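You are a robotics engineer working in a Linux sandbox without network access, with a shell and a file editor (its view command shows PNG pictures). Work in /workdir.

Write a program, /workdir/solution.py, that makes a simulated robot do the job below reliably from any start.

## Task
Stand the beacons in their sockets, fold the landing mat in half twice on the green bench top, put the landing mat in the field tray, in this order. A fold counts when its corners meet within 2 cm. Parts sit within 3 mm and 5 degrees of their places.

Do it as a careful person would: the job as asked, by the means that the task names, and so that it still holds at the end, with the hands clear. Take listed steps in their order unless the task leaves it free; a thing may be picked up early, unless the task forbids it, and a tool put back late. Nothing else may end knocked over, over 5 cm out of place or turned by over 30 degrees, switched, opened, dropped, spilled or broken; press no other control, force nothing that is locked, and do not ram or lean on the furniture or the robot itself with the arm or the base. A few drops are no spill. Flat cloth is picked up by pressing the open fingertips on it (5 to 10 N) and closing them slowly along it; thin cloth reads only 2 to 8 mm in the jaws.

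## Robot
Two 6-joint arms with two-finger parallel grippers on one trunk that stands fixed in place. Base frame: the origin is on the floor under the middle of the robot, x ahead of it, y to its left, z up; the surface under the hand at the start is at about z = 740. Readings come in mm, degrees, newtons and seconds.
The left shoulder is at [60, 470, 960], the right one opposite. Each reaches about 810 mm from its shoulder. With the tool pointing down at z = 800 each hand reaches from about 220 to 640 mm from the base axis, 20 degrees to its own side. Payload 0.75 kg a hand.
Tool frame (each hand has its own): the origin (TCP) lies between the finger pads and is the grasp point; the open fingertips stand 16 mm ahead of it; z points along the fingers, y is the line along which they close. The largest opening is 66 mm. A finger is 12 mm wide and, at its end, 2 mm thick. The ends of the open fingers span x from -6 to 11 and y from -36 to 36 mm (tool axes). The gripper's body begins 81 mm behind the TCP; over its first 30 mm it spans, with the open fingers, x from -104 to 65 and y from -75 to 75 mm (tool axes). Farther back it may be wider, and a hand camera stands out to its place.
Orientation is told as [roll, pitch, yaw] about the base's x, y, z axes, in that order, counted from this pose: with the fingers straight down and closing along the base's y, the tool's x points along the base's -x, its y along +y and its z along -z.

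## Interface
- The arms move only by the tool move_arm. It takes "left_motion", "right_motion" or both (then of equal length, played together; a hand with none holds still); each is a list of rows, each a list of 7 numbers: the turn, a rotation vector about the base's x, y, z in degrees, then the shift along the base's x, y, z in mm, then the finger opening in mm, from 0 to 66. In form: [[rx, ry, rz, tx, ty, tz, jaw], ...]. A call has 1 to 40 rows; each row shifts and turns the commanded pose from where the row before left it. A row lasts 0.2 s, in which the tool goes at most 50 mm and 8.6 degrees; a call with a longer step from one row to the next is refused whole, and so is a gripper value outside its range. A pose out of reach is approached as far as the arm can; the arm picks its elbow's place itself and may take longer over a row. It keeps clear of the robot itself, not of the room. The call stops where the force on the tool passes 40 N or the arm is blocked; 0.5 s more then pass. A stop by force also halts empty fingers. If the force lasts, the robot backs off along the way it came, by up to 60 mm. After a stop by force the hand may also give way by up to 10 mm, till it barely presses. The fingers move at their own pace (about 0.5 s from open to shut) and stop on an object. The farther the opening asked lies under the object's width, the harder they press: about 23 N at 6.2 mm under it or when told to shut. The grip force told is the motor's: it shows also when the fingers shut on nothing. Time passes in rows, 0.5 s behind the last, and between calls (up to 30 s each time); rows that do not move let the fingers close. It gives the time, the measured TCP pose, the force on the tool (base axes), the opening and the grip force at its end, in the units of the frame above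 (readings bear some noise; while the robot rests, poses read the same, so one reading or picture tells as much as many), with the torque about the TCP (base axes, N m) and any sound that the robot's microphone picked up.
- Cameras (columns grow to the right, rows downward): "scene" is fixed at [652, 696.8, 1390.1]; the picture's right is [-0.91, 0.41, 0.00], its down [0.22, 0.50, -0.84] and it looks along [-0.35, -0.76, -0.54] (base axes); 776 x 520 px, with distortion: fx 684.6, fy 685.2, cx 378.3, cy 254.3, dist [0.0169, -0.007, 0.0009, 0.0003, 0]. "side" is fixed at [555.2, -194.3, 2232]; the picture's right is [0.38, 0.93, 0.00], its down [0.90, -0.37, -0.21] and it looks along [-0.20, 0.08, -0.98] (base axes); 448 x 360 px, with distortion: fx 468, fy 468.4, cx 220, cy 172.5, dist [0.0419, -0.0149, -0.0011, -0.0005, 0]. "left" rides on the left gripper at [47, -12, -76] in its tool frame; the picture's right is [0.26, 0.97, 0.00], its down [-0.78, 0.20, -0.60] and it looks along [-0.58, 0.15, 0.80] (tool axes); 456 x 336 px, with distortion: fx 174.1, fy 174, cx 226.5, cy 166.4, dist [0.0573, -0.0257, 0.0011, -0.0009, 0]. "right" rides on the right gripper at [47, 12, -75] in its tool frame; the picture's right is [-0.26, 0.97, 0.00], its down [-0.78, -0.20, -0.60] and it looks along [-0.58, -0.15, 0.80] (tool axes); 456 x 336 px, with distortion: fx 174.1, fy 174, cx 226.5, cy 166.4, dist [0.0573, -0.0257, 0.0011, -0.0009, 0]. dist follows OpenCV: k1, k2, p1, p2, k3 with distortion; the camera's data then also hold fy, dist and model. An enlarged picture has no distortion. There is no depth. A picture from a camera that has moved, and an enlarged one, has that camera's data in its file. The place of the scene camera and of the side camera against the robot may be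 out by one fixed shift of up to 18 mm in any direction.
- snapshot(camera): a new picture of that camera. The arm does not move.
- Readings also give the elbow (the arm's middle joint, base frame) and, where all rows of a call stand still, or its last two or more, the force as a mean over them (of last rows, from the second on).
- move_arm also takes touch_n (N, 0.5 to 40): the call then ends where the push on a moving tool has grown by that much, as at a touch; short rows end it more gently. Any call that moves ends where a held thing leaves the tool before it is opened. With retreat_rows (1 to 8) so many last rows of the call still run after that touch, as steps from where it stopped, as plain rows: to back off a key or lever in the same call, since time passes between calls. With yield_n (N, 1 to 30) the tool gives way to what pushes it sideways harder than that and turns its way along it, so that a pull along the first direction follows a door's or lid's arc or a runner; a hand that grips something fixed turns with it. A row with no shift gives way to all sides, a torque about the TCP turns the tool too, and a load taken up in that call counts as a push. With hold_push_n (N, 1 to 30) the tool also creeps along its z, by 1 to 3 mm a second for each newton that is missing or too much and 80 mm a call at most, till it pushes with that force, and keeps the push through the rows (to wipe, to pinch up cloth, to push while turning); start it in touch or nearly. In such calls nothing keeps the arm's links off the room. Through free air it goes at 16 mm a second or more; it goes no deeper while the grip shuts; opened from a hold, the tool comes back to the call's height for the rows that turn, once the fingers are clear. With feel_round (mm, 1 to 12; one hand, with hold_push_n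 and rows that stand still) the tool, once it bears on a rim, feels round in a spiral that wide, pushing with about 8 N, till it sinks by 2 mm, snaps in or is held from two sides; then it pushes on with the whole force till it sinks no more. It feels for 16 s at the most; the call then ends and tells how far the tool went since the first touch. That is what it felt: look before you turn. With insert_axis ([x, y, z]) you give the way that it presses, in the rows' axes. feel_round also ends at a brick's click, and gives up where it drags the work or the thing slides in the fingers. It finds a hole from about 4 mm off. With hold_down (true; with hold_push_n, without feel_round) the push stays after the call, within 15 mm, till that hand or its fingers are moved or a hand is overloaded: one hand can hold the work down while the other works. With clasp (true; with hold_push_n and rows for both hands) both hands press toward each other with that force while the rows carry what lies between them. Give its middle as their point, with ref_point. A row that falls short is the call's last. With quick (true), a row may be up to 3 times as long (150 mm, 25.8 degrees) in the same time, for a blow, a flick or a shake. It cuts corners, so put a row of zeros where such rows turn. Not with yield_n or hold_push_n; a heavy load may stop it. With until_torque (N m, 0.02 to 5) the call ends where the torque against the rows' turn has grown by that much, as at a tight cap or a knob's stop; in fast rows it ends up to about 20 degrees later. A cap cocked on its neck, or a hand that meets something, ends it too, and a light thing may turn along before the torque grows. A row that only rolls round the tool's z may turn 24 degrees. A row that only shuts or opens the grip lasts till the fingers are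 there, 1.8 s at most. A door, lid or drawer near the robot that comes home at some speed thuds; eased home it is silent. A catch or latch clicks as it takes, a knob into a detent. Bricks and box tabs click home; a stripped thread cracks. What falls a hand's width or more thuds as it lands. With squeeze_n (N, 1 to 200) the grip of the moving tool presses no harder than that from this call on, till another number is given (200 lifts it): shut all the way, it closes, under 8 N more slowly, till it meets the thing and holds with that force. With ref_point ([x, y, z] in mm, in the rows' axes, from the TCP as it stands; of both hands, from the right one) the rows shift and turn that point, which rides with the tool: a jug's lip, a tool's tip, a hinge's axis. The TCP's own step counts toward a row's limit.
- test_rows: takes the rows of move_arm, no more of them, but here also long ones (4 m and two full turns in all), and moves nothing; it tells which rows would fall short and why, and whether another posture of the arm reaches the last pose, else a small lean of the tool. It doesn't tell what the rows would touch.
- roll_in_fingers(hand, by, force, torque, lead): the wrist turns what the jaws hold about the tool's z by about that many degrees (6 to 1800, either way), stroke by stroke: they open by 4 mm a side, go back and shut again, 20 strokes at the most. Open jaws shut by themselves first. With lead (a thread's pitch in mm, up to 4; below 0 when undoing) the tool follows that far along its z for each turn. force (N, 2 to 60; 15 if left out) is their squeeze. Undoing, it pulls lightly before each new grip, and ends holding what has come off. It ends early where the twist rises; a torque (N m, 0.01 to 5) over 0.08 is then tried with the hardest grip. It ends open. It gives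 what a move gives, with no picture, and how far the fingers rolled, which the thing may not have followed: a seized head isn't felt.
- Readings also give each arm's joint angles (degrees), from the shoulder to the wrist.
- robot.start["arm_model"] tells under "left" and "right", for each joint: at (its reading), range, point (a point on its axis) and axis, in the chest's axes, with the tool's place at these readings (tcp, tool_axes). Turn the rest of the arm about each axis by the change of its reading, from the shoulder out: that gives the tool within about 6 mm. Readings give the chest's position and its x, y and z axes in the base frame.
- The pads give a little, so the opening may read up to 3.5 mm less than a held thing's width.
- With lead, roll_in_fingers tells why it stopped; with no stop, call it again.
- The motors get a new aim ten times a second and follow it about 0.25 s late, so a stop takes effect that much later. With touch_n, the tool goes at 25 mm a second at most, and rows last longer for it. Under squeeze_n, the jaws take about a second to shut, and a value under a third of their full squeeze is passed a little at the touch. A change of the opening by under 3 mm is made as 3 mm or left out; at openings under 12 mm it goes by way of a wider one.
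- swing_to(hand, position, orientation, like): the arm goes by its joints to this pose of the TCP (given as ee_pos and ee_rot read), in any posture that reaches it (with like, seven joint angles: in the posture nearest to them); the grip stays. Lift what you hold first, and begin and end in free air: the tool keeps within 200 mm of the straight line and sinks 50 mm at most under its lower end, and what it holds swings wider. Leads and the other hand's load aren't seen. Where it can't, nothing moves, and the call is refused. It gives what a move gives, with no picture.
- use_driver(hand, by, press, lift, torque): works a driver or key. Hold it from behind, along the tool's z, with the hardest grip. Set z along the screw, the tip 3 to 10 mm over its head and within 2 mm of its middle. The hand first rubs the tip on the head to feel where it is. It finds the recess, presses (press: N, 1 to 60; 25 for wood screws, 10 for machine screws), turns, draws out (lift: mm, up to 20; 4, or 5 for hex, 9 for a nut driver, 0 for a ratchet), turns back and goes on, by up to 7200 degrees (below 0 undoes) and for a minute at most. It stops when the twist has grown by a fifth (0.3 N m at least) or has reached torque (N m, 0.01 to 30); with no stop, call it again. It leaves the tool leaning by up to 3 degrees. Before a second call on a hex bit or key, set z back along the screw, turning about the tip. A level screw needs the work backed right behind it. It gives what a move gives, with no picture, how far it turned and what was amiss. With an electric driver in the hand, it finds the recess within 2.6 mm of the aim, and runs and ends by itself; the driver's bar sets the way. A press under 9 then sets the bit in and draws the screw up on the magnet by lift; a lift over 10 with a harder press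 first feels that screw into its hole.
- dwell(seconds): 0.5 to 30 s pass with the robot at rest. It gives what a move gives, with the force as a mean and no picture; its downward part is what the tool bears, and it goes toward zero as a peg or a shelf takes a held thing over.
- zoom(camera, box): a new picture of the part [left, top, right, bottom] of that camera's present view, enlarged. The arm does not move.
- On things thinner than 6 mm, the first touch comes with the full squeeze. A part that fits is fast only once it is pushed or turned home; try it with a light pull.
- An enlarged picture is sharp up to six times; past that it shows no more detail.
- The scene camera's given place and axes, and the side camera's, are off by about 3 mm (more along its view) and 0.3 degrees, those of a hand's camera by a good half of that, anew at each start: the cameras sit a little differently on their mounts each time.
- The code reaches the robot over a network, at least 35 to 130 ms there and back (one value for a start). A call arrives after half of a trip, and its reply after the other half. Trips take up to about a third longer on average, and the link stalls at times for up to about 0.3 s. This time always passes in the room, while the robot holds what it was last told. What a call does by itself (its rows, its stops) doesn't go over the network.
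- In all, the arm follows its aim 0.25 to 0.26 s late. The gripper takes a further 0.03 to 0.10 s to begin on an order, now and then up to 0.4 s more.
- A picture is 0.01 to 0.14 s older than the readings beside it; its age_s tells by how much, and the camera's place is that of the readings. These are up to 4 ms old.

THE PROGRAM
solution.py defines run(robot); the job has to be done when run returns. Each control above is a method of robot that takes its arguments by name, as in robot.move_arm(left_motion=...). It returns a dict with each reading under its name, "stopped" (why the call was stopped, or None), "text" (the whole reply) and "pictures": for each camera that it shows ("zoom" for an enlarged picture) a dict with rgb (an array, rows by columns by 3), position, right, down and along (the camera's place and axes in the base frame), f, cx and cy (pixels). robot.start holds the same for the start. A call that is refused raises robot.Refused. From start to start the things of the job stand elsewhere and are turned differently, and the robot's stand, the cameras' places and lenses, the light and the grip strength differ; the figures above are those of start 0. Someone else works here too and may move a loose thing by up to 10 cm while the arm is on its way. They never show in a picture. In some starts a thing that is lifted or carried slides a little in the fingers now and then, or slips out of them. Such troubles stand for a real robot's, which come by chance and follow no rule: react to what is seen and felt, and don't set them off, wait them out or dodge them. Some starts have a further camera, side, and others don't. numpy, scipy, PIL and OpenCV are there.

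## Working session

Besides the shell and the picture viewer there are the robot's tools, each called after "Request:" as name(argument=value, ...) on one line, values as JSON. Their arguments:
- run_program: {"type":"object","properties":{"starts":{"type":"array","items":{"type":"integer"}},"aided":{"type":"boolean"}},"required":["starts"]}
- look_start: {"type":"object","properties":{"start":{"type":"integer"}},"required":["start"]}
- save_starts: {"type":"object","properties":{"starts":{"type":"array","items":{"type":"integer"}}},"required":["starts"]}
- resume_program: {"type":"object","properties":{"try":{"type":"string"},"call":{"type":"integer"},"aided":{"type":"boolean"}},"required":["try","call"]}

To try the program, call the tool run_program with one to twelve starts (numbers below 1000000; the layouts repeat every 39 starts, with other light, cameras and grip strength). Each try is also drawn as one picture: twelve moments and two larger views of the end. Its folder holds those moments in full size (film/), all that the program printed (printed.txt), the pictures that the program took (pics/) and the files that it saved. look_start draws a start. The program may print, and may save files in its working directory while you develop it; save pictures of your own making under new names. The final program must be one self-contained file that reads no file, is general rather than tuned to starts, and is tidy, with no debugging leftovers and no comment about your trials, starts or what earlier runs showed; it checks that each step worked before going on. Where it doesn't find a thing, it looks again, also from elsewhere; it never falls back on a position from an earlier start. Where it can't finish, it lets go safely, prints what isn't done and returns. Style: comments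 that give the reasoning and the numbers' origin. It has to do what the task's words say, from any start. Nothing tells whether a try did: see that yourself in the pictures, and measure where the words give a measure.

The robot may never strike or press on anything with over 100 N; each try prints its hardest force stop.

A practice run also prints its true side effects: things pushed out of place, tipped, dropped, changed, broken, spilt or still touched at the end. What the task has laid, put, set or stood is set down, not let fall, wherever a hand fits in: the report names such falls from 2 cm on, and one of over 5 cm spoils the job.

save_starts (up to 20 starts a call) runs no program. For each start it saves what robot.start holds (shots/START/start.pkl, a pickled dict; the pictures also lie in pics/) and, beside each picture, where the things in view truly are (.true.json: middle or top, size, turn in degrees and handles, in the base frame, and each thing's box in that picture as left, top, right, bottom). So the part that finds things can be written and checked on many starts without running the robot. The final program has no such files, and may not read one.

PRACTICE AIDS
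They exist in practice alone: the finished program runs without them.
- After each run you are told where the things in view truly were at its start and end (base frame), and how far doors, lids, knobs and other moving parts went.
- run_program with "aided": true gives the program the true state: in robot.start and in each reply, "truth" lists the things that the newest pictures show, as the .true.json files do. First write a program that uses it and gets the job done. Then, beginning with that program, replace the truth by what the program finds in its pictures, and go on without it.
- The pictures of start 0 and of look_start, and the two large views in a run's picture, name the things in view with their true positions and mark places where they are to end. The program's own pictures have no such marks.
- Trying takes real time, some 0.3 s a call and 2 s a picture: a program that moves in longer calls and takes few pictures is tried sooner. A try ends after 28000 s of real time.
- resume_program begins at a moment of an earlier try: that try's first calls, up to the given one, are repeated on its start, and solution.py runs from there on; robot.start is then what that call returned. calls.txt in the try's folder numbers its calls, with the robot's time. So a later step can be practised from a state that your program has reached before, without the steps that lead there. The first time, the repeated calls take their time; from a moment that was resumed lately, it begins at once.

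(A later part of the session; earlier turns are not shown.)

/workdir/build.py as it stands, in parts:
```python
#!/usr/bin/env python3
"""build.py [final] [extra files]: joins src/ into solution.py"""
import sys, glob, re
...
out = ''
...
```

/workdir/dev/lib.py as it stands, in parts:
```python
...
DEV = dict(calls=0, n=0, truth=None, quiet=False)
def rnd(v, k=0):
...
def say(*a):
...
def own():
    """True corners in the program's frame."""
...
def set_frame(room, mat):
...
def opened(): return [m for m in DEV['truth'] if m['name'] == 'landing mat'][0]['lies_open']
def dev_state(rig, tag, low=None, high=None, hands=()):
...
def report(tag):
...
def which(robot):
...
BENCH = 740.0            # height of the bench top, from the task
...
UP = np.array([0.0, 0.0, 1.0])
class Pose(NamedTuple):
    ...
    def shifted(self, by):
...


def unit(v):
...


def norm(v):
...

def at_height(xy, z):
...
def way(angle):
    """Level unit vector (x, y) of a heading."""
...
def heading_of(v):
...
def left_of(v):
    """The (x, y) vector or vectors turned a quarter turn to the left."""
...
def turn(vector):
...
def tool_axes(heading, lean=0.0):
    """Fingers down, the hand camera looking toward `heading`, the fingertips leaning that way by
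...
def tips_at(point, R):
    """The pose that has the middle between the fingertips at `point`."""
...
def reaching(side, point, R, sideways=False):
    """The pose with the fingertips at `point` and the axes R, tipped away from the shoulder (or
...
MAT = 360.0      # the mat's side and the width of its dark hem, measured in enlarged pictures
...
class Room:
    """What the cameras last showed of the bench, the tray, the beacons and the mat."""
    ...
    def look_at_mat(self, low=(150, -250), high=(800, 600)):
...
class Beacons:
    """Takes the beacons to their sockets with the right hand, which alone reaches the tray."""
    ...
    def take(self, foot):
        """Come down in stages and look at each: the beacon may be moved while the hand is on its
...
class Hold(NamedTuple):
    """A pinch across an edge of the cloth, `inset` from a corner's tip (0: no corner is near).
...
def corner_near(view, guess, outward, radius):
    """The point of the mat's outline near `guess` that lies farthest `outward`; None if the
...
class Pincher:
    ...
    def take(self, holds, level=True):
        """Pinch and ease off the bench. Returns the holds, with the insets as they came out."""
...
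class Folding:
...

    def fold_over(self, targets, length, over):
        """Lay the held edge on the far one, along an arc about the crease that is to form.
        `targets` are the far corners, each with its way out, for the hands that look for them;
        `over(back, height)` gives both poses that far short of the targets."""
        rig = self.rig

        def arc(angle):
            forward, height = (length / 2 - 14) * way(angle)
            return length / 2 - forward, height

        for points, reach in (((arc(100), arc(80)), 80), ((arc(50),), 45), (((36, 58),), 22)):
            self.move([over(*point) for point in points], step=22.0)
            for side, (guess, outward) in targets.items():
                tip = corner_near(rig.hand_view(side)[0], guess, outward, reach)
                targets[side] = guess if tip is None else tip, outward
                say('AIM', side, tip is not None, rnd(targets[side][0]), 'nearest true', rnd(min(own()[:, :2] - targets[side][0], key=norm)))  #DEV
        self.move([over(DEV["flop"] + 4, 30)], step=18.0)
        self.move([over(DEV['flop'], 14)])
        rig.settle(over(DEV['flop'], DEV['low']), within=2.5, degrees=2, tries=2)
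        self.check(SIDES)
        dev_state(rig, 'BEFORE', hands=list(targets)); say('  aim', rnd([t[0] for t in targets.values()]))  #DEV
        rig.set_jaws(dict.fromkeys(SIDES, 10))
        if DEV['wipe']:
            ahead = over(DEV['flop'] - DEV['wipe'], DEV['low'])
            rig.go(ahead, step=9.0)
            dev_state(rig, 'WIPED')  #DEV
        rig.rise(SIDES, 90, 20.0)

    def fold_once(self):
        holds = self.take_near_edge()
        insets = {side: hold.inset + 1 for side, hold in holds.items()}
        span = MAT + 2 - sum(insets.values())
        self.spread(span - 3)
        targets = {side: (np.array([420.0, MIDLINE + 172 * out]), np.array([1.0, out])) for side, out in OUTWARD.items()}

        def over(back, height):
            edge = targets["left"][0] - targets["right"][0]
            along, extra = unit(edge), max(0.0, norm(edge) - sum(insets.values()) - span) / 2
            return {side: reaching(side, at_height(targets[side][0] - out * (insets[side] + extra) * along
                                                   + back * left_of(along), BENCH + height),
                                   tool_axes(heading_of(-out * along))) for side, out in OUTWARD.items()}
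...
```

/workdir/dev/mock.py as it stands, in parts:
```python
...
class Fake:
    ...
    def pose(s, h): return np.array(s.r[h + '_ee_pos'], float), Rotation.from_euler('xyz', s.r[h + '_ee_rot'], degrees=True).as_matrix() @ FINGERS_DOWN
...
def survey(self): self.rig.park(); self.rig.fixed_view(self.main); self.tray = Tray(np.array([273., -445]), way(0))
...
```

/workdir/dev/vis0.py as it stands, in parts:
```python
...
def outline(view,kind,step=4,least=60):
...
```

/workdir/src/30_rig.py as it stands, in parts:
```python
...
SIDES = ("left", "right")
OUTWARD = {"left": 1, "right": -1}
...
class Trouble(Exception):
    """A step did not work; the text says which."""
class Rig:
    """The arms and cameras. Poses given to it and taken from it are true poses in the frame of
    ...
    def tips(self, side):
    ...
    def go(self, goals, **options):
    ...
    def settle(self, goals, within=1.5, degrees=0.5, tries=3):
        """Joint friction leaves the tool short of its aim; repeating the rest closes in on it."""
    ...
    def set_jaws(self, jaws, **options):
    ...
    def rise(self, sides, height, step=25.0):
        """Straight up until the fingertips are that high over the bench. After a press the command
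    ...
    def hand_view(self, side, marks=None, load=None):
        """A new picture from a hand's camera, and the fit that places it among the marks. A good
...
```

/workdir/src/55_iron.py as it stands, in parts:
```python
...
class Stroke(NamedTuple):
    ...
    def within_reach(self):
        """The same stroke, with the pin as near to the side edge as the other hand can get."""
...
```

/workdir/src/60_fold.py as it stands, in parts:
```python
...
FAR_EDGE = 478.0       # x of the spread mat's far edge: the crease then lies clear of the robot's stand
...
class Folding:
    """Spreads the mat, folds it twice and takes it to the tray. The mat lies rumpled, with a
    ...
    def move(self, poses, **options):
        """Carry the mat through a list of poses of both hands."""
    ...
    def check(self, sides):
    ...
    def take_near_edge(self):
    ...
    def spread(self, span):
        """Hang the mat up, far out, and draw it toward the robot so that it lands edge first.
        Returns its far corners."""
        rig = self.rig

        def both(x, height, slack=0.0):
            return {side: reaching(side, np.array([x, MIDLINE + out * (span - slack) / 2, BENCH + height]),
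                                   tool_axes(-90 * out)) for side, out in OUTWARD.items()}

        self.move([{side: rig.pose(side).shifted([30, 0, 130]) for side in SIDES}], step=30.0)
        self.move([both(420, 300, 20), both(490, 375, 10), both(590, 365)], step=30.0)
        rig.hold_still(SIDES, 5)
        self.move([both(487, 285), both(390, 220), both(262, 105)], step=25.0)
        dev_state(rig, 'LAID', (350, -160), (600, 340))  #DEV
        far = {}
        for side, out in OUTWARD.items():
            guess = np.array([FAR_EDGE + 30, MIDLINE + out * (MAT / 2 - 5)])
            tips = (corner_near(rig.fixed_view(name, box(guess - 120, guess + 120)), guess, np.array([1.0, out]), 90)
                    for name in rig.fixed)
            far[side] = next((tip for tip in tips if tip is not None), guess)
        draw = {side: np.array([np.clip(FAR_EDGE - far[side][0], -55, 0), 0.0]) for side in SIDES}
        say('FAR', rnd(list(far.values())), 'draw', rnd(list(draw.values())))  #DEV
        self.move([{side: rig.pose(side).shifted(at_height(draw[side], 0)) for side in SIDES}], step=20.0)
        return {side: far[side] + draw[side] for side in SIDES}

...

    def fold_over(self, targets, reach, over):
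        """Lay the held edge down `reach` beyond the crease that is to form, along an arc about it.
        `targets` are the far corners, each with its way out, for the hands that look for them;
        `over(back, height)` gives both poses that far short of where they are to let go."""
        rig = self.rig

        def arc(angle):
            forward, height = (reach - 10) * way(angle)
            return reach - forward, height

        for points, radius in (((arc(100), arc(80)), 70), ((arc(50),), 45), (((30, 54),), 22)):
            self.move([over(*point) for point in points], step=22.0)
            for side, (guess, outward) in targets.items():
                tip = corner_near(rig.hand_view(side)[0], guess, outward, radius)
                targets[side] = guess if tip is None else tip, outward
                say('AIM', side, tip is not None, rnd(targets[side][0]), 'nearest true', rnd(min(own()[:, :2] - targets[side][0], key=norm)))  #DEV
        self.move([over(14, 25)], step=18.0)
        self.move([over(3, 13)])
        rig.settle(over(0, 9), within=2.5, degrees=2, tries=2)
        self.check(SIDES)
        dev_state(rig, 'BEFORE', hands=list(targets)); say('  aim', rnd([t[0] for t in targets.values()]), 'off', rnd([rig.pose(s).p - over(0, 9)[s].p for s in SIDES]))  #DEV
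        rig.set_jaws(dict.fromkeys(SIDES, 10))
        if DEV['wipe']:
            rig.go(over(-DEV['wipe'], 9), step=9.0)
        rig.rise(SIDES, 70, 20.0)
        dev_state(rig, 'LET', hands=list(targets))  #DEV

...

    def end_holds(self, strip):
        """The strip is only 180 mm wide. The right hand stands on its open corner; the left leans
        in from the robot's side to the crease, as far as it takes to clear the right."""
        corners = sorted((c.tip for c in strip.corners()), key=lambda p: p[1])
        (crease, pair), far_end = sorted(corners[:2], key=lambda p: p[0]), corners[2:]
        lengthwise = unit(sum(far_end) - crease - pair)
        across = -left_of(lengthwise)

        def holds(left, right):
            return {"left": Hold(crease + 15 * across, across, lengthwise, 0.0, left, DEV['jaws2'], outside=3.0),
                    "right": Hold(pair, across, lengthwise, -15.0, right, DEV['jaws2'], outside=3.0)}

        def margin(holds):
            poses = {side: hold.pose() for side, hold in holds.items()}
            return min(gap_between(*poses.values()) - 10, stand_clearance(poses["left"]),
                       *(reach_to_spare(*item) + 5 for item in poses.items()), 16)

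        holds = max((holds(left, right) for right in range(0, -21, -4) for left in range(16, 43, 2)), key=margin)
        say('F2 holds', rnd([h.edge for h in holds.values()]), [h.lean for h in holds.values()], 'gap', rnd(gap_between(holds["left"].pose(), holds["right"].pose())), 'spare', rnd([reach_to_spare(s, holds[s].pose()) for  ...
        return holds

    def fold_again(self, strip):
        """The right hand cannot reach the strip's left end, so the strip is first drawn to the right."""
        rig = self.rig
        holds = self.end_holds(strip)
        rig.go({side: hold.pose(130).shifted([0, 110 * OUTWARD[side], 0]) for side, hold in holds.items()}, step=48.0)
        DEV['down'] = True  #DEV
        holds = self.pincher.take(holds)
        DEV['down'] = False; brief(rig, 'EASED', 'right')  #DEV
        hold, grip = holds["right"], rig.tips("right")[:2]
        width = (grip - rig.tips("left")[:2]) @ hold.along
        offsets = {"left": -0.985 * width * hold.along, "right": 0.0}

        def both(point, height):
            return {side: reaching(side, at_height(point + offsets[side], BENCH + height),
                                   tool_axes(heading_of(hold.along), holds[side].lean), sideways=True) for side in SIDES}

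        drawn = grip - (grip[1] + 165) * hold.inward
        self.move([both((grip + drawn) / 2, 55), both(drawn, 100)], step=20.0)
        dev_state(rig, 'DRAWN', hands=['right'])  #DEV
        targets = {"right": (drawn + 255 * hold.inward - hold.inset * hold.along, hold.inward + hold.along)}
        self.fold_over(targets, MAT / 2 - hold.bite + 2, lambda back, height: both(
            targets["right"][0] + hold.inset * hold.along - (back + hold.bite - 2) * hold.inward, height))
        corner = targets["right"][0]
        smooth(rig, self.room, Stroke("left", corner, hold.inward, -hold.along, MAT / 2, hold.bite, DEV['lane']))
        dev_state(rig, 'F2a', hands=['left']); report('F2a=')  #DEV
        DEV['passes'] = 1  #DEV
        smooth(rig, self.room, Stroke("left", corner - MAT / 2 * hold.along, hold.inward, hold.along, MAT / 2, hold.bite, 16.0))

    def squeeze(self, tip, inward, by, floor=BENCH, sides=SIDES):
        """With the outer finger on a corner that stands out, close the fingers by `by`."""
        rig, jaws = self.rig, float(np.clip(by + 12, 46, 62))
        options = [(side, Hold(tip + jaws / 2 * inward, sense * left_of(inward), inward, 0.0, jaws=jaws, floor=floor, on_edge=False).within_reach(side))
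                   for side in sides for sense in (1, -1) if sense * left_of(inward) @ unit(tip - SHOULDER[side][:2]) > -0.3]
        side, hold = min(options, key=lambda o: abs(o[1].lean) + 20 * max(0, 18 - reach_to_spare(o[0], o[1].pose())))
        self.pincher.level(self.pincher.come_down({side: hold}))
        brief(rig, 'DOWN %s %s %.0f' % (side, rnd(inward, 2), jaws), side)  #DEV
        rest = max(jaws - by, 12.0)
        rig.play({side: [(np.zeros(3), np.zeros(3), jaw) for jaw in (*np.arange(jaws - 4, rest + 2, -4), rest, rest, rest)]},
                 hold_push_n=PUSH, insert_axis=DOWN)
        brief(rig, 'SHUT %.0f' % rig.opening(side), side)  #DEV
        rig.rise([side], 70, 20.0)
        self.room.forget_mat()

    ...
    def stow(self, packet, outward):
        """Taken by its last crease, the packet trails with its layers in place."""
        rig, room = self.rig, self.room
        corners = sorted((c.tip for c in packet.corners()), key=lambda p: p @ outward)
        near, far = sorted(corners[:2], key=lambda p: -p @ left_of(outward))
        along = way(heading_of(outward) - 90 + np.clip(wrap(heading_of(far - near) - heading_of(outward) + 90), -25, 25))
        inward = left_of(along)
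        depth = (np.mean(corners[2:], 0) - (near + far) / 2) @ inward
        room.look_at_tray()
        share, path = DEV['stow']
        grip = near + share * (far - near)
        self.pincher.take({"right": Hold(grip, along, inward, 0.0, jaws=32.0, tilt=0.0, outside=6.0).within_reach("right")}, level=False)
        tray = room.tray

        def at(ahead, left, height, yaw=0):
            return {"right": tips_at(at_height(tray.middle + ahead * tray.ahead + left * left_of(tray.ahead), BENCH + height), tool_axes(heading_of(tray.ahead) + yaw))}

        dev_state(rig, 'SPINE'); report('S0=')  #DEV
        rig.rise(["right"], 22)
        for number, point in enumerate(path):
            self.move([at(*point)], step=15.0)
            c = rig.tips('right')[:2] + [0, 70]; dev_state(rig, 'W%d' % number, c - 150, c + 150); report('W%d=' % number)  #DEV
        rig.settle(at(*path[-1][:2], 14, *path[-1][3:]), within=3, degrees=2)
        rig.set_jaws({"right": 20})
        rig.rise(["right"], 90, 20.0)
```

```bash
cd /workdir; for s in 1 17 3 6 7 20 11 14 16 19 24 33; do echo "== $s"; grep -m1 "^LAID" runs/035_start$s/log.txt;  grep -m1 "^FAR" runs/035_start$s/log.txt; grep -m1 "^BEFORE" runs/035_start$s/log.txt;  grep -m6 "^AIM" runs/035_start$s/log.txt | cut -c5- | sed 's/nearest true//' | tr '\n' ' '; echo; done
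```

```text
== 1
LAID [[266, 250, 111], [263, -116, 103], [525, -113, 0], [514, 218, 0]] tips [[261, 240, 105], [262, -96, 103]] far 330 open 0.73
FAR [[513, 227], [519, -110]] draw [[-35, 0], [-41, 0]]
BEFORE [[426, 205, 15], [449, -119, 8], [501, -113, 0], [452, 227, 0]] tips [[422, 195, 9], [449, -102, 9]] far 343 open 0.48
left True [472, 215]  [-15, 2] right True [483, -113]  [1, 0] left True [468, 213]  [-13, -1] right True [490, -114]  [1, 1] left True [468, 215]  [-15, 0] right True [490, -114]  [2, 1] 
== 17
LAID [[261, 252, 112], [264, -115, 102], [523, -111, 0], [518, 241, 0]] tips [[262, 241, 106], [261, -96, 102]] far 351 open 0.73
FAR [[515, 241], [518, -109]] draw [[-37, 0], [-40, 0]]
BEFORE [[423, 230, 14], [450, -120, 7], [502, -118, 0], [468, 237, 0]] tips [[421, 217, 9], [444, -101, 8]] far 356 open 0.5
left True [471, 239]  [3, -4] right True [480, -113]  [7, -1] left True [469, 236]  [4, -3] right True [482, -114]  [8, -1] left True [468, 235]  [5, -2] right True [484, -116]  [7, -1] 
== 3
LAID [[263, 251, 115], [256, -102, 102], [525, -94, 0], [517, 253, 4]] tips [[261, 238, 104], [261, -96, 101]] far 347 open 0.73
FAR [[517, 253], [515, -95]] draw [[-39, 0], [-37, 0]]
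BEFORE [[434, 247, 20], [441, -93, 10], [490, -93, 0], [479, 256, 4]] tips [[434, 237, 9], [443, -84, 8]] far 349 open 0.49
left True [482, 255]  [-4, -1] right True [484, -100]  [1, 8] left True [483, 255]  [-4, -1] right True [483, -99]  [2, 7] left True [482, 256]  [-3, -2] right True [481, -99]  [5, 7] 
== 6
LAID [[263, 251, 108], [261, -110, 106], [516, -105, 0], [508, 229, 0]] tips [[261, 241, 106], [259, -97, 102]] far 334 open 0.68
FAR [[507, 230], [507, -103]] draw [[-29, 0], [-29, 0]]
BEFORE [[411, 217, 13], [447, -112, 11], [508, -107, 0], [457, 231, 0]] tips [[411, 209, 9], [444, -99, 7]] far 342 open 0.48
left True [461, 227]  [8, 2] right True [475, -108]  [8, 0] left True [461, 227]  [6, 3] right True [482, -109]  [7, 0] left True [457, 228]  [6, 0] right True [485, -110]  [5, 0] 
== 7
LAID [[265, 249, 119], [265, -114, 101], [530, -107, 0], [528, 237, 0]] tips [[262, 239, 107], [264, -98, 100]] far 343 open 0.72
FAR [[525, 236], [520, -108]] draw [[-47, 0], [-42, 0]]
BEFORE [[425, 224, 21], [448, -108, 9], [500, -108, 1], [473, 238, 1]] tips [[425, 215, 8], [446, -90, 8]] far 346 open 0.5
left True [467, 226]  [9, 9] right True [486, -103]  [5, -3] left True [470, 228]  [6, 6] right True [487, -103]  [5, -3] left True [472, 231]  [4, 4] right True [486, -105]  [6, -2] 
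== 20
LAID [[260, 243, 109], [264, -109, 102], [521, -110, 9], [521, 231, 0]] tips [[261, 239, 109], [263, -95, 101]] far 341 open 0.72
FAR [[519, 232], [516, -109]] draw [[-41, 0], [-38, 0]]
BEFORE [[409, 222, 11], [459, -103, 8], [508, -107, 8], [455, 237, 0]] tips [[410, 215, 9], [459, -91, 9]] far 348 open 0.49
left True [460, 242]  [0, -6] right True [492, -101]  [-2, -3] left True [458, 236]  [2, -4] right True [498, -101]  [-4, -2] left True [456, 235]  [3, -3] right True [500, -103]  [-3, -2] 
== 11
LAID [[262, 245, 116], [263, -111, 115], [552, -93, 0], [535, 258, 1]] tips [[263, 239, 109], [264, -98, 100]] far 351 open 0.8
FAR [[533, 258], [549, -92]] draw [[-55, 0], [-55, 0]]
BEFORE [[430, 249, 15], [452, -90, 22], [495, -92, 0], [477, 256, 5]] tips [[430, 242, 8], [454, -76, 9]] far 348 open 0.51
left True [480, 263]  [-3, -7] right True [491, -89]  [4, -3] left True [478, 262]  [-1, -6] right True [493, -89]  [2, -3] left True [476, 261]  [1, -5] right True [494, -90]  [1, -2] 
== 14
LAID [[261, 250, 109], [264, -114, 100], [536, -100, 0], [523, 251, 0]] tips [[262, 240, 107], [263, -97, 100]] far 351 open 0.75
FAR [[523, 251], [533, -98]] draw [[-45, 0], [-55, 0]]
BEFORE [[424, 234, 17], [437, -108, 9], [485, -108, 1], [474, 242, 3]] tips [[426, 226, 9], [436, -91, 9]] far 350 open 0.49
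left True [474, 239]  [4, 0] right True [475, -106]  [4, -2] left True [475, 239]  [3, -1] right True [475, -107]  [4, -1] left True [475, 240]  [3, -2] right True [475, -107]  [4, -2] 
== 16
LAID [[265, 251, 107], [268, -116, 105], [526, -105, 0], [516, 248, 0]] tips [[264, 241, 106], [263, -97, 101]] far 353 open 0.72
FAR [[512, 248], [517, -103]] draw [[-34, 0], [-39, 0]]
BEFORE [[415, 235, 10], [440, -109, 12], [492, -108, 0], [466, 244, 0]] tips [[417, 226, 9], [436, -90, 9]] far 352 open 0.49
left True [462, 242]  [8, 2] right True [470, -103]  [9, -4] left True [463, 241]  [6, 2] right True [475, -103]  [5, -4] left True [464, 243]  [4, 0] right True [475, -105]  [6, -3] 
== 19
LAID [[260, 249, 110], [260, -107, 100], [527, -105, 2], [521, 242, 0]] tips [[262, 237, 107], [261, -98, 101]] far 346 open 0.73
FAR [[520, 243], [519, -105]] draw [[-42, 0], [-41, 0]]
BEFORE [[425, 229, 12], [441, -105, 9], [494, -108, 1], [469, 241, 2]] tips [[424, 214, 8], [439, -96, 9]] far 349 open 0.5
left True [472, 246]  [1, -9] right True [474, -108]  [6, 2] left True [470, 240]  [3, -6] right True [478, -109]  [5, 2] left True [470, 234]  [4, -5] right True [478, -109]  [6, 2] 
== 24
LAID [[259, 247, 114], [264, -112, 99], [537, -97, 0], [522, 247, 0]] tips [[262, 241, 106], [263, -99, 99]] far 344 open 0.74
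FAR [[520, 246], [526, -97]] draw [[-42, 0], [-48, 0]]
BEFORE [[426, 237, 17], [441, -101, 8], [494, -104, 0], [474, 245, 0]] tips [[425, 229, 9], [437, -86, 9]] far 349 open 0.5
left True [476, 247]  [-1, -5] right True [473, -99]  [12, -4] left True [474, 246]  [1, -4] right True [476, -99]  [9, -4] left True [473, 245]  [2, -3] right True [477, -100]  [8, -4] 
== 33
LAID [[260, 248, 106], [262, -118, 102], [524, -104, 0], [510, 236, 0]] tips [[264, 240, 105], [261, -98, 100]] far 340 open 0.71
FAR [[511, 236], [517, -105]] draw [[-33, 0], [-39, 0]]
BEFORE [[414, 226, 10], [446, -117, 10], [497, -108, 0], [456, 235, 0]] tips [[415, 216, 9], [444, -96, 8]] far 346 open 0.47
left True [467, 234]  [-3, -4] right True [479, -107]  [5, -1] left True [464, 231]  [-2, -2] right True [484, -107]  [3, -1] left True [461, 233]  [0, -3] right True [484, -108]  [4, -1] 
```

```bash
cd /workdir; cp src/60_fold.py dev/old_60_035.py; mv src/55_iron.py dev/old_55_iron.py
python3 - <<'E'
s=open('src/60_fold.py').read()
a=s.index('    def fold_over(self'); b=s.index('    def end_holds(self')
s=s[:a]+'''    def fold_over(self, targets, length, over):
        """Bring the held edge over the far one, `length` of cloth away, along an arc about the
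        crease that is to form. `targets` are the far corners, each with its way out, for the hands
        that look for them; `over(back, height)` gives both poses that far short of the targets."""
        rig = self.rig

        def arc(angle):
            forward, height = (length / 2 - 14) * way(angle)
            return length / 2 - forward, height

        for points, radius in (((arc(100), arc(80)), 70), ((arc(50),), 45), (((36, 58),), 22)):
            self.move([over(*point) for point in points], step=22.0)
            for side, (guess, outward) in targets.items():
                tip = corner_near(rig.hand_view(side)[0], guess, outward, radius)
                targets[side] = guess if tip is None else tip, outward
                say('AIM', side, tip is not None, rnd(targets[side][0]), 'nearest true', rnd(min(own()[:, :2] - targets[side][0], key=norm)))  #DEV

    def lower(self, over, back, height):
        self.move([over(back + 6, 30)], step=18.0)
        self.move([over(back, height + 5)])
        self.rig.settle(over(back, height), within=2.5, degrees=2, tries=2)
        self.check(SIDES)
        dev_state(self.rig, 'BEFORE', hands=['right']); say('  off', rnd([self.rig.pose(s).p - over(back, height)[s].p for s in SIDES]))  #DEV

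    def wipe(self, jaws, shift):
        """Let go and brush the pleat over, so that it is not left to chance which way it falls."""
        rig = self.rig
        rig.set_jaws(dict.fromkeys(SIDES, jaws))
        goals = {side: rig.pose(side).shifted(shift) for side in SIDES}
        if rig.go(goals, step=9.0):
            for side in SIDES:
                rig.go({side: goals[side]}, step=9.0)
        dev_state(rig, 'WIPED', hands=['right'])  #DEV
        rig.rise(SIDES, 90, 20.0)

    def fold_once(self):
        holds = self.take_near_edge()
        span = MAT - sum(hold.inset for hold in holds.values())
        far = self.spread(span - 3)
        targets = {side: (far[side], np.array([1.0, out])) for side, out in OUTWARD.items()}
        tabs = {"left": holds["left"].inset - 4, "right": holds["right"].inset - 4}

        def along():
            return unit(targets["left"][0] - targets["right"][0])

        def over(back, height):
            extra = max(0.0, norm(targets["left"][0] - targets["right"][0]) - sum(tabs.values()) - span) / 2
            return {side: reaching(side, at_height(targets[side][0] - out * (tabs[side] + extra) * along()
                                                   + (back - DEV['ahead'][side]) * left_of(along()), BENCH + height),
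                                   tool_axes(heading_of(-out * along()))) for side, out in OUTWARD.items()}

        self.fold_over(targets, MAT - holds["left"].bite, over)
        self.lower(over, 11, 9)
        self.wipe(10, at_height(-36 * left_of(along()), 0))

'''+s[b:]
a=s.index('        width = (grip - rig.tips("left")'); b=s.index('    def squeeze(self')
s=s[:a]+'''        width = (grip - rig.tips("left")[:2]) @ hold.along
        offsets = {"left": -0.985 * width * hold.along, "right": 0.0}

        def both(point, height, tilt=0.0):
            tilts = {"left": 0.0, "right": tilt}
            return {side: reaching(side, at_height(point + offsets[side], BENCH + height),
                                   turn(-tilts[side] * hold.axis) @ tool_axes(heading_of(hold.along), holds[side].lean),
                                   sideways=True) for side in SIDES}

        drawn = grip - (grip[1] + 165) * hold.inward
        self.move([both((grip + drawn) / 2, 55), both(drawn, 100)], step=20.0)
        dev_state(rig, 'DRAWN', hands=['right'])  #DEV
        targets = {"right": (drawn + 235 * hold.inward - hold.inset * hold.along, hold.inward + hold.along)}

        def over(back, height):
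            return both(targets["right"][0] + (hold.inset + 7) * hold.along - back * hold.inward, height,
                        DEV['tilt'] * np.clip(1.2 - back / 160, 0, 1))

        self.fold_over(targets, MAT - 8 - hold.bite, over)
        self.lower(over, -4, DEV['low2'])
        self.wipe(DEV['open2'], at_height(-DEV['wipe2'][0] * hold.inward, DEV['wipe2'][1]))

'''+s[b:]
a=s.index('        share, path = DEV')
s=s[:a]+'''        self.pincher.take({"right": Hold((near + far) / 2, along, inward, 0.0, jaws=32.0, tilt=0.0, outside=6.0).within_reach("right")}, level=False)
        tray, start = room.tray, rig.tips("right")[:2] - room.tray.middle
        start = np.array([start @ tray.ahead, start @ left_of(tray.ahead)])
        end = np.array([np.clip(start[0], -20, 20), -(depth / 2 + 5)])

        def at(left, height):
            ahead = np.interp(left, (end[1], start[1]), (end[0], start[0]))
            return {"right": tips_at(at_height(tray.middle + ahead * tray.ahead + left * left_of(tray.ahead), BENCH + height),
                                     tool_axes(heading_of(tray.ahead)))}

        dev_state(rig, 'SPINE'); report('S0=')  #DEV
        rig.rise(["right"], 16)
        over = DEV['over']
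        for number, point in enumerate(((215, 16), (150, over), (90, over), (20, over - 8), (end[1] + 10, 24))):
            self.move([at(*point)], step=15.0)
            if number in (0, 2, 3): c = rig.tips('right')[:2] + [0, 70]; dev_state(rig, 'W%d' % number, c - 150, c + 150); report('W%d=' % number)  #DEV
        rig.settle(at(end[1], 14), within=3, degrees=2)
        rig.set_jaws({"right": 20})
        rig.rise(["right"], 90, 20.0)
'''
s=s.replace("np.clip(FAR_EDGE - far[side][0], -55, 0), 0.0]) for side in SIDES}","np.clip(FAR_EDGE + 9 * out - 3 - far[side][0], -65, 0), 0.0]) for side, out in OUTWARD.items()}")
open('src/60_fold.py','w').write(s)
E
cat > dev/e24.py <<'E'
STARTS = [1, 17, 3, 6, 7, 20, 11, 14, 16, 19, 24, 33]
def run(robot):
    try: job(robot)
    except Trouble as t: say('GAVE UP', t); print('GAVE UP', t)
def job(robot):
    n = STARTS.index(which(robot)); DEV['quiet'] = True
    DEV['jaws2'] = 56.0; DEV['ahead'] = dict(left=0, right=5)
    DEV['tilt'], DEV['low2'], DEV['wipe2'] = ((40, 10, (44, 26)), (0, 12, (38, 3)))[n % 2]
    DEV['open2'] = (12, 20)[n // 2 % 2]; DEV['over'] = (44, 60)[n // 6]
    say('VAR tilt', DEV['tilt'], 'open2', DEV['open2'], 'over', DEV['over'])
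    rig = Rig(robot); room = Room(rig); room.survey(); set_frame(room, room.look_at_mat())
    Beacons(rig, room).run(); say('BEACONS done', rig.readings['clock'])
    f = Folding(rig, room)
    f.fold_once()
    strip = f.look((200, -200), (600, 320)); t = own(); dev_state(rig, 'F1', (270, -140), (520, 280))
    say('FOLD1 err', rnd(t[0] - t[3]), rnd(t[1] - t[2]), 'open', opened())
    f.fold_again(strip)
    def look(tag, low=(200, -260), high=(560, 200)):
        packet = f.look(low, high); c = packet.outline.mean(0); dev_state(rig, tag, c - 125, c + 125); report(tag + '='); return packet
    packet = look('F2')
    if spread(own()) > 120: raise Trouble('fold 2')
    f.stow(packet, way(90)); c = room.tray.middle; look('IN', c - 140, c + 140)
E
./build.py dev/e24.py; cat dev/mock.py | head -60; timeout 500 python3 dev/mock.py 0 2>&1 | tail -5; grep -vE "^ [0-9]+ t=|fit d" /tmp/mock/log.txt | tail -40 | cut -c1-200
```

```text
/workdir/solution.py 1706 lines
"""Dry run of the cloth code on an ideal robot with drawn pictures: catches typos only."""
import sys, os, pickle, numpy as np
os.makedirs('/tmp/mock', exist_ok=True); os.chdir('/tmp/mock'); os.system('rm -f *')
exec(open('/workdir/solution.py').read())
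st = pickle.load(open('/workdir/shots/1/start.pkl', 'rb'))
SH = dict(flat=[(301, 219), (331, -110), (660, -80), (630, 250)], strip=[(298, 246), (298, -100), (478, -100), (478, 246)], packet=[(298, 90), (298, -90), (478, -90), (478, 90)])
class Fake:
    class Refused(Exception): pass
    def __init__(s):
        s.start = dict(st); s.r = {k: v for k, v in st.items() if k != 'pictures'}; s.shape = 'flat'; s.start['truth'] = s.truth(); s.tq = 0
        s.cam = {}
        for h in SIDES:
            p, R = s.pose(h); c = st['pictures'][h]
            s.cam[h] = R.T @ (np.array(c['position']) - p), np.array([c[k] for k in ('right', 'down', 'along')]) @ R
    def truth(s): return [dict(name='landing mat', own_corners=[[*p, 740] for p in (SH[s.shape] if s.shape != 'packet' else [(435, 10), (405, 0), (415, -10), (420, 5)])], top_z=750, lies_open=.5)]
    def pose(s, h): return np.array(s.r[h + '_ee_pos'], float), Rotation.from_euler('xyz', s.r[h + '_ee_rot'], degrees=True).as_matrix() @ FINGERS_DOWN
    def move_arm(s, left_motion=None, right_motion=None, **o):
        assert left_motion is None or right_motion is None or len(left_motion) == len(right_motion)
        for h, rows in zip(SIDES, (left_motion, right_motion)):
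            if rows is None: continue
            assert 1 <= len(rows) <= 40; p, R = s.pose(h)
            for r in rows:
                assert norm(r[:3]) <= 8.6 and norm(r[3:6]) <= 50 and 0 <= r[6] <= 66, r
                p = p + r[3:6]; R = turn(r[:3]) @ R
            if 'hold_push_n' in o: p[2] = 740 - 16 * R[2, 2]
            w = np.array(rows[0][:3]); s.r[h + '_torque'] = list(-0.4 * unit(w) * (R[:, 2] @ np.cross(unit(w), UP) < 0))
            s.r[h + '_ee_pos'] = list(p); s.r[h + '_ee_rot'] = list(Rotation.from_matrix(R @ FINGERS_DOWN).as_euler('xyz', degrees=True))
            s.r[h + '_opening'] = max(rows[-1][6], 1.7); s.r[h + '_finger_force'] = 16; n = len(rows)
        s.r['clock'] += 0.2 * n + 0.5
        if left_motion and right_motion and s.r['left_opening'] < 2:
            if s.shape == 'flat' and s.r['left_ee_pos'][2] > 1000: s.shape = 'strip'
            if s.shape == 'strip' and norm(s.pose("left")[0] - s.pose("right")[0]) < 160 and s.r["left_ee_pos"][2] > 840 and s.r['right_opening'] < 2: s.shape = 'packet'
        if s.shape == 'drag' and s.r['left_opening'] > 5: s.shape = 'packet'
        return dict(s.r, stopped=None, text='')
    def dwell(s, seconds): return dict(s.r, stopped=None, text='')
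    def draw(s, c):
        v = View(c); w, h = v.size; u, t = np.meshgrid(np.arange(w * 1.), np.arange(h * 1.)); P = v.on_plane(np.c_[u.ravel(), t.ravel()])[:, :2]
        q = np.array(SH[s.shape], float); d = np.min([(P - a) @ left_of(unit(b - a)) for a, b in zip(q, np.roll(q, -1, 0))], 0)
        im = np.where((d > 8)[:, None], [230, 105, 50], np.where((d > 0)[:, None], [60, 60, 62], [90, 125, 108]))
        return dict(c, rgb=im.reshape(h, w, 3).astype(np.uint8))
    def snapshot(s, camera):
        c = dict(st['pictures'][camera])
        if camera in SIDES:
            p, R = s.pose(camera); c['position'] = p + R @ s.cam[camera][0]; c['right'], c['down'], c['along'] = s.cam[camera][1] @ R.T
        return dict(pictures={camera: s.draw(c)}, truth=s.truth())
    def zoom(s, camera, box):
        c = dict(st['pictures'][camera]); k = c['rgb'].shape[1] / (box[2] - box[0]); c.update(f=c['f'] * k, fy=c['f'] * k, cx=(c['cx'] - box[0]) * k, cy=(c['cy'] - box[1]) * k, dist=[0] * 5)
        return dict(pictures={'zoom': s.draw(c)}, truth=s.truth())
def survey(self): self.rig.park(); self.rig.fixed_view(self.main); self.tray = Tray(np.array([273., -445]), way(0))
Room.survey = survey; Room.look_at_tray = lambda self: None; Beacons.run = lambda self: None; Beacons.check = lambda self: None
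if 'STARTS' in globals():
    for n in map(int, sys.argv[1:] or [0]):
        which = lambda robot: STARTS[n]; run(Fake())
else: run(Fake())
GAVE UP the mat was not found
mat [[478, -98], [478, 243], [299, 244], [299, -99]] area 0.48 True
F1 [[299, 245, 0], [298, -101, 0], [478, -101, 0], [479, 245, 0]] tips [[235, 625, 294], [235, -625, 294]] far 345 open 0.5
FOLD1 err [-180, 0, 0] [-180, 0, 0] open 0.5
F2 holds [[314, -99], [463, -98]] [22, 0] gap 26 spare [11, 40] stand 36
  edge d21 off -1.0
  corner d23 [476, -100] was [478, -98]
  edge d25 off 0.0
  edge d27 off 0.0
  LEVEL left z -0.1 off -0.9 [(2.6, 0), (1.9, 0), (1.3, 0), (0.6, 0), (0.0, -40)]
  LEVEL right z 0.1 off -1.0 [(2.8, 0), (2.1, 0), (1.4, 0), (0.7, 0), (0.0, -40)]
  DOWN [[-162, 321, 0], [-163, -25, 0], [17, -25, 0], [18, 321, 0]] tips [461, -76, 0] spread 390
  SHUT 1.7 [[-162, 321, 0], [-163, -25, 0], [17, -25, 0], [18, 321, 0]] tips [461, -76, 0] spread 390
PINCH [('left', 1.7, 16, 0, [314, -76, 760]), ('right', 1.7, 16, -15, [461, -76, 760])]
  EASED [[-162, 321, 0], [-163, -25, 0], [17, -25, 0], [18, 321, 0]] tips [461, -76, 20] spread 390
  TRUE mat [[435, 10, 740], [405, 0, 740], [415, -10, 740], [420, 5, 740]] top 750 open 0.5
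DRAWN [[435, 9, 0], [405, -1, 0], [415, -11, 0], [420, 4, 0]] tips [[316, -165, 100], [461, -165, 100]] far 15 open 0.5
  corner d28 [478, 87] was [476, 70]
AIM right True [478, 87] nearest true [-43, -78]
  corner d29 [478, 87] was [478, 87]
AIM right True [478, 87] nearest true [-43, -78]
  corner d30 [477, 88] was [478, 87]
AIM right True [477, 88] nearest true [-42, -79]
BEFORE [[435, 9, 0], [405, -1, 0], [415, -11, 0], [420, 4, 0]] tips [[324, 92, 10], [469, 92, 10]] far 15 open 0.5
  off [[0, 0, 0], [0, 0, 0]]
WIPED [[435, 9, 0], [405, -1, 0], [415, -11, 0], [420, 4, 0]] tips [[324, 48, 36], [469, 48, 36]] far 15 open 0.5
mat [[477, -90], [478, 88], [301, 90], [299, -88]] area 0.25 True
F2 [[435, 9, 0], [405, -1, 0], [415, -11, 0], [420, 4, 0]] tips [[235, 625, 294], [235, -625, 294]] far 15 open 0.5
F2= [[16, 9, 0], [-14, -1, 0], [-4, -11, 0], [1, 4, 0]] at [419, 1] spread 32 flat 32 open 0.5
  edge d33 off -1.0
  edge d35 off -0.0
PINCH [('right', 1.7, 16, 0, [388, -80, 760])]
SPINE [[435, 9, 0], [405, -1, 0], [415, -11, 0], [420, 4, 0]] tips [[235, 625, 294], [388, -80, 20]] far 15 open 0.5
S0= [[16, 9, 0], [-14, -1, 0], [-4, -11, 0], [1, 4, 0]] at [419, 1] spread 32 flat 32 open 0.5
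W0 [[435, 9, 0], [405, -1, 0], [415, -11, 0], [420, 4, 0]] tips [[235, 625, 294], [394, -230, 16]] far 15 open 0.5
W0= [[16, 9, 0], [-14, -1, 0], [-4, -11, 0], [1, 4, 0]] at [419, 1] spread 32 flat 32 open 0.5
W2 [[435, 9, 0], [405, -1, 0], [415, -11, 0], [420, 4, 0]] tips [[235, 625, 294], [399, -355, 44]] far 15 open 0.5
W2= [[16, 9, 0], [-14, -1, 0], [-4, -11, 0], [1, 4, 0]] at [419, 1] spread 32 flat 32 open 0.5
W3 [[435, 9, 0], [405, -1, 0], [415, -11, 0], [420, 4, 0]] tips [[235, 625, 294], [402, -425, 36]] far 15 open 0.5
W3= [[16, 9, 0], [-14, -1, 0], [-4, -11, 0], [1, 4, 0]] at [419, 1] spread 32 flat 32 open 0.5
GAVE UP the mat was not found
```

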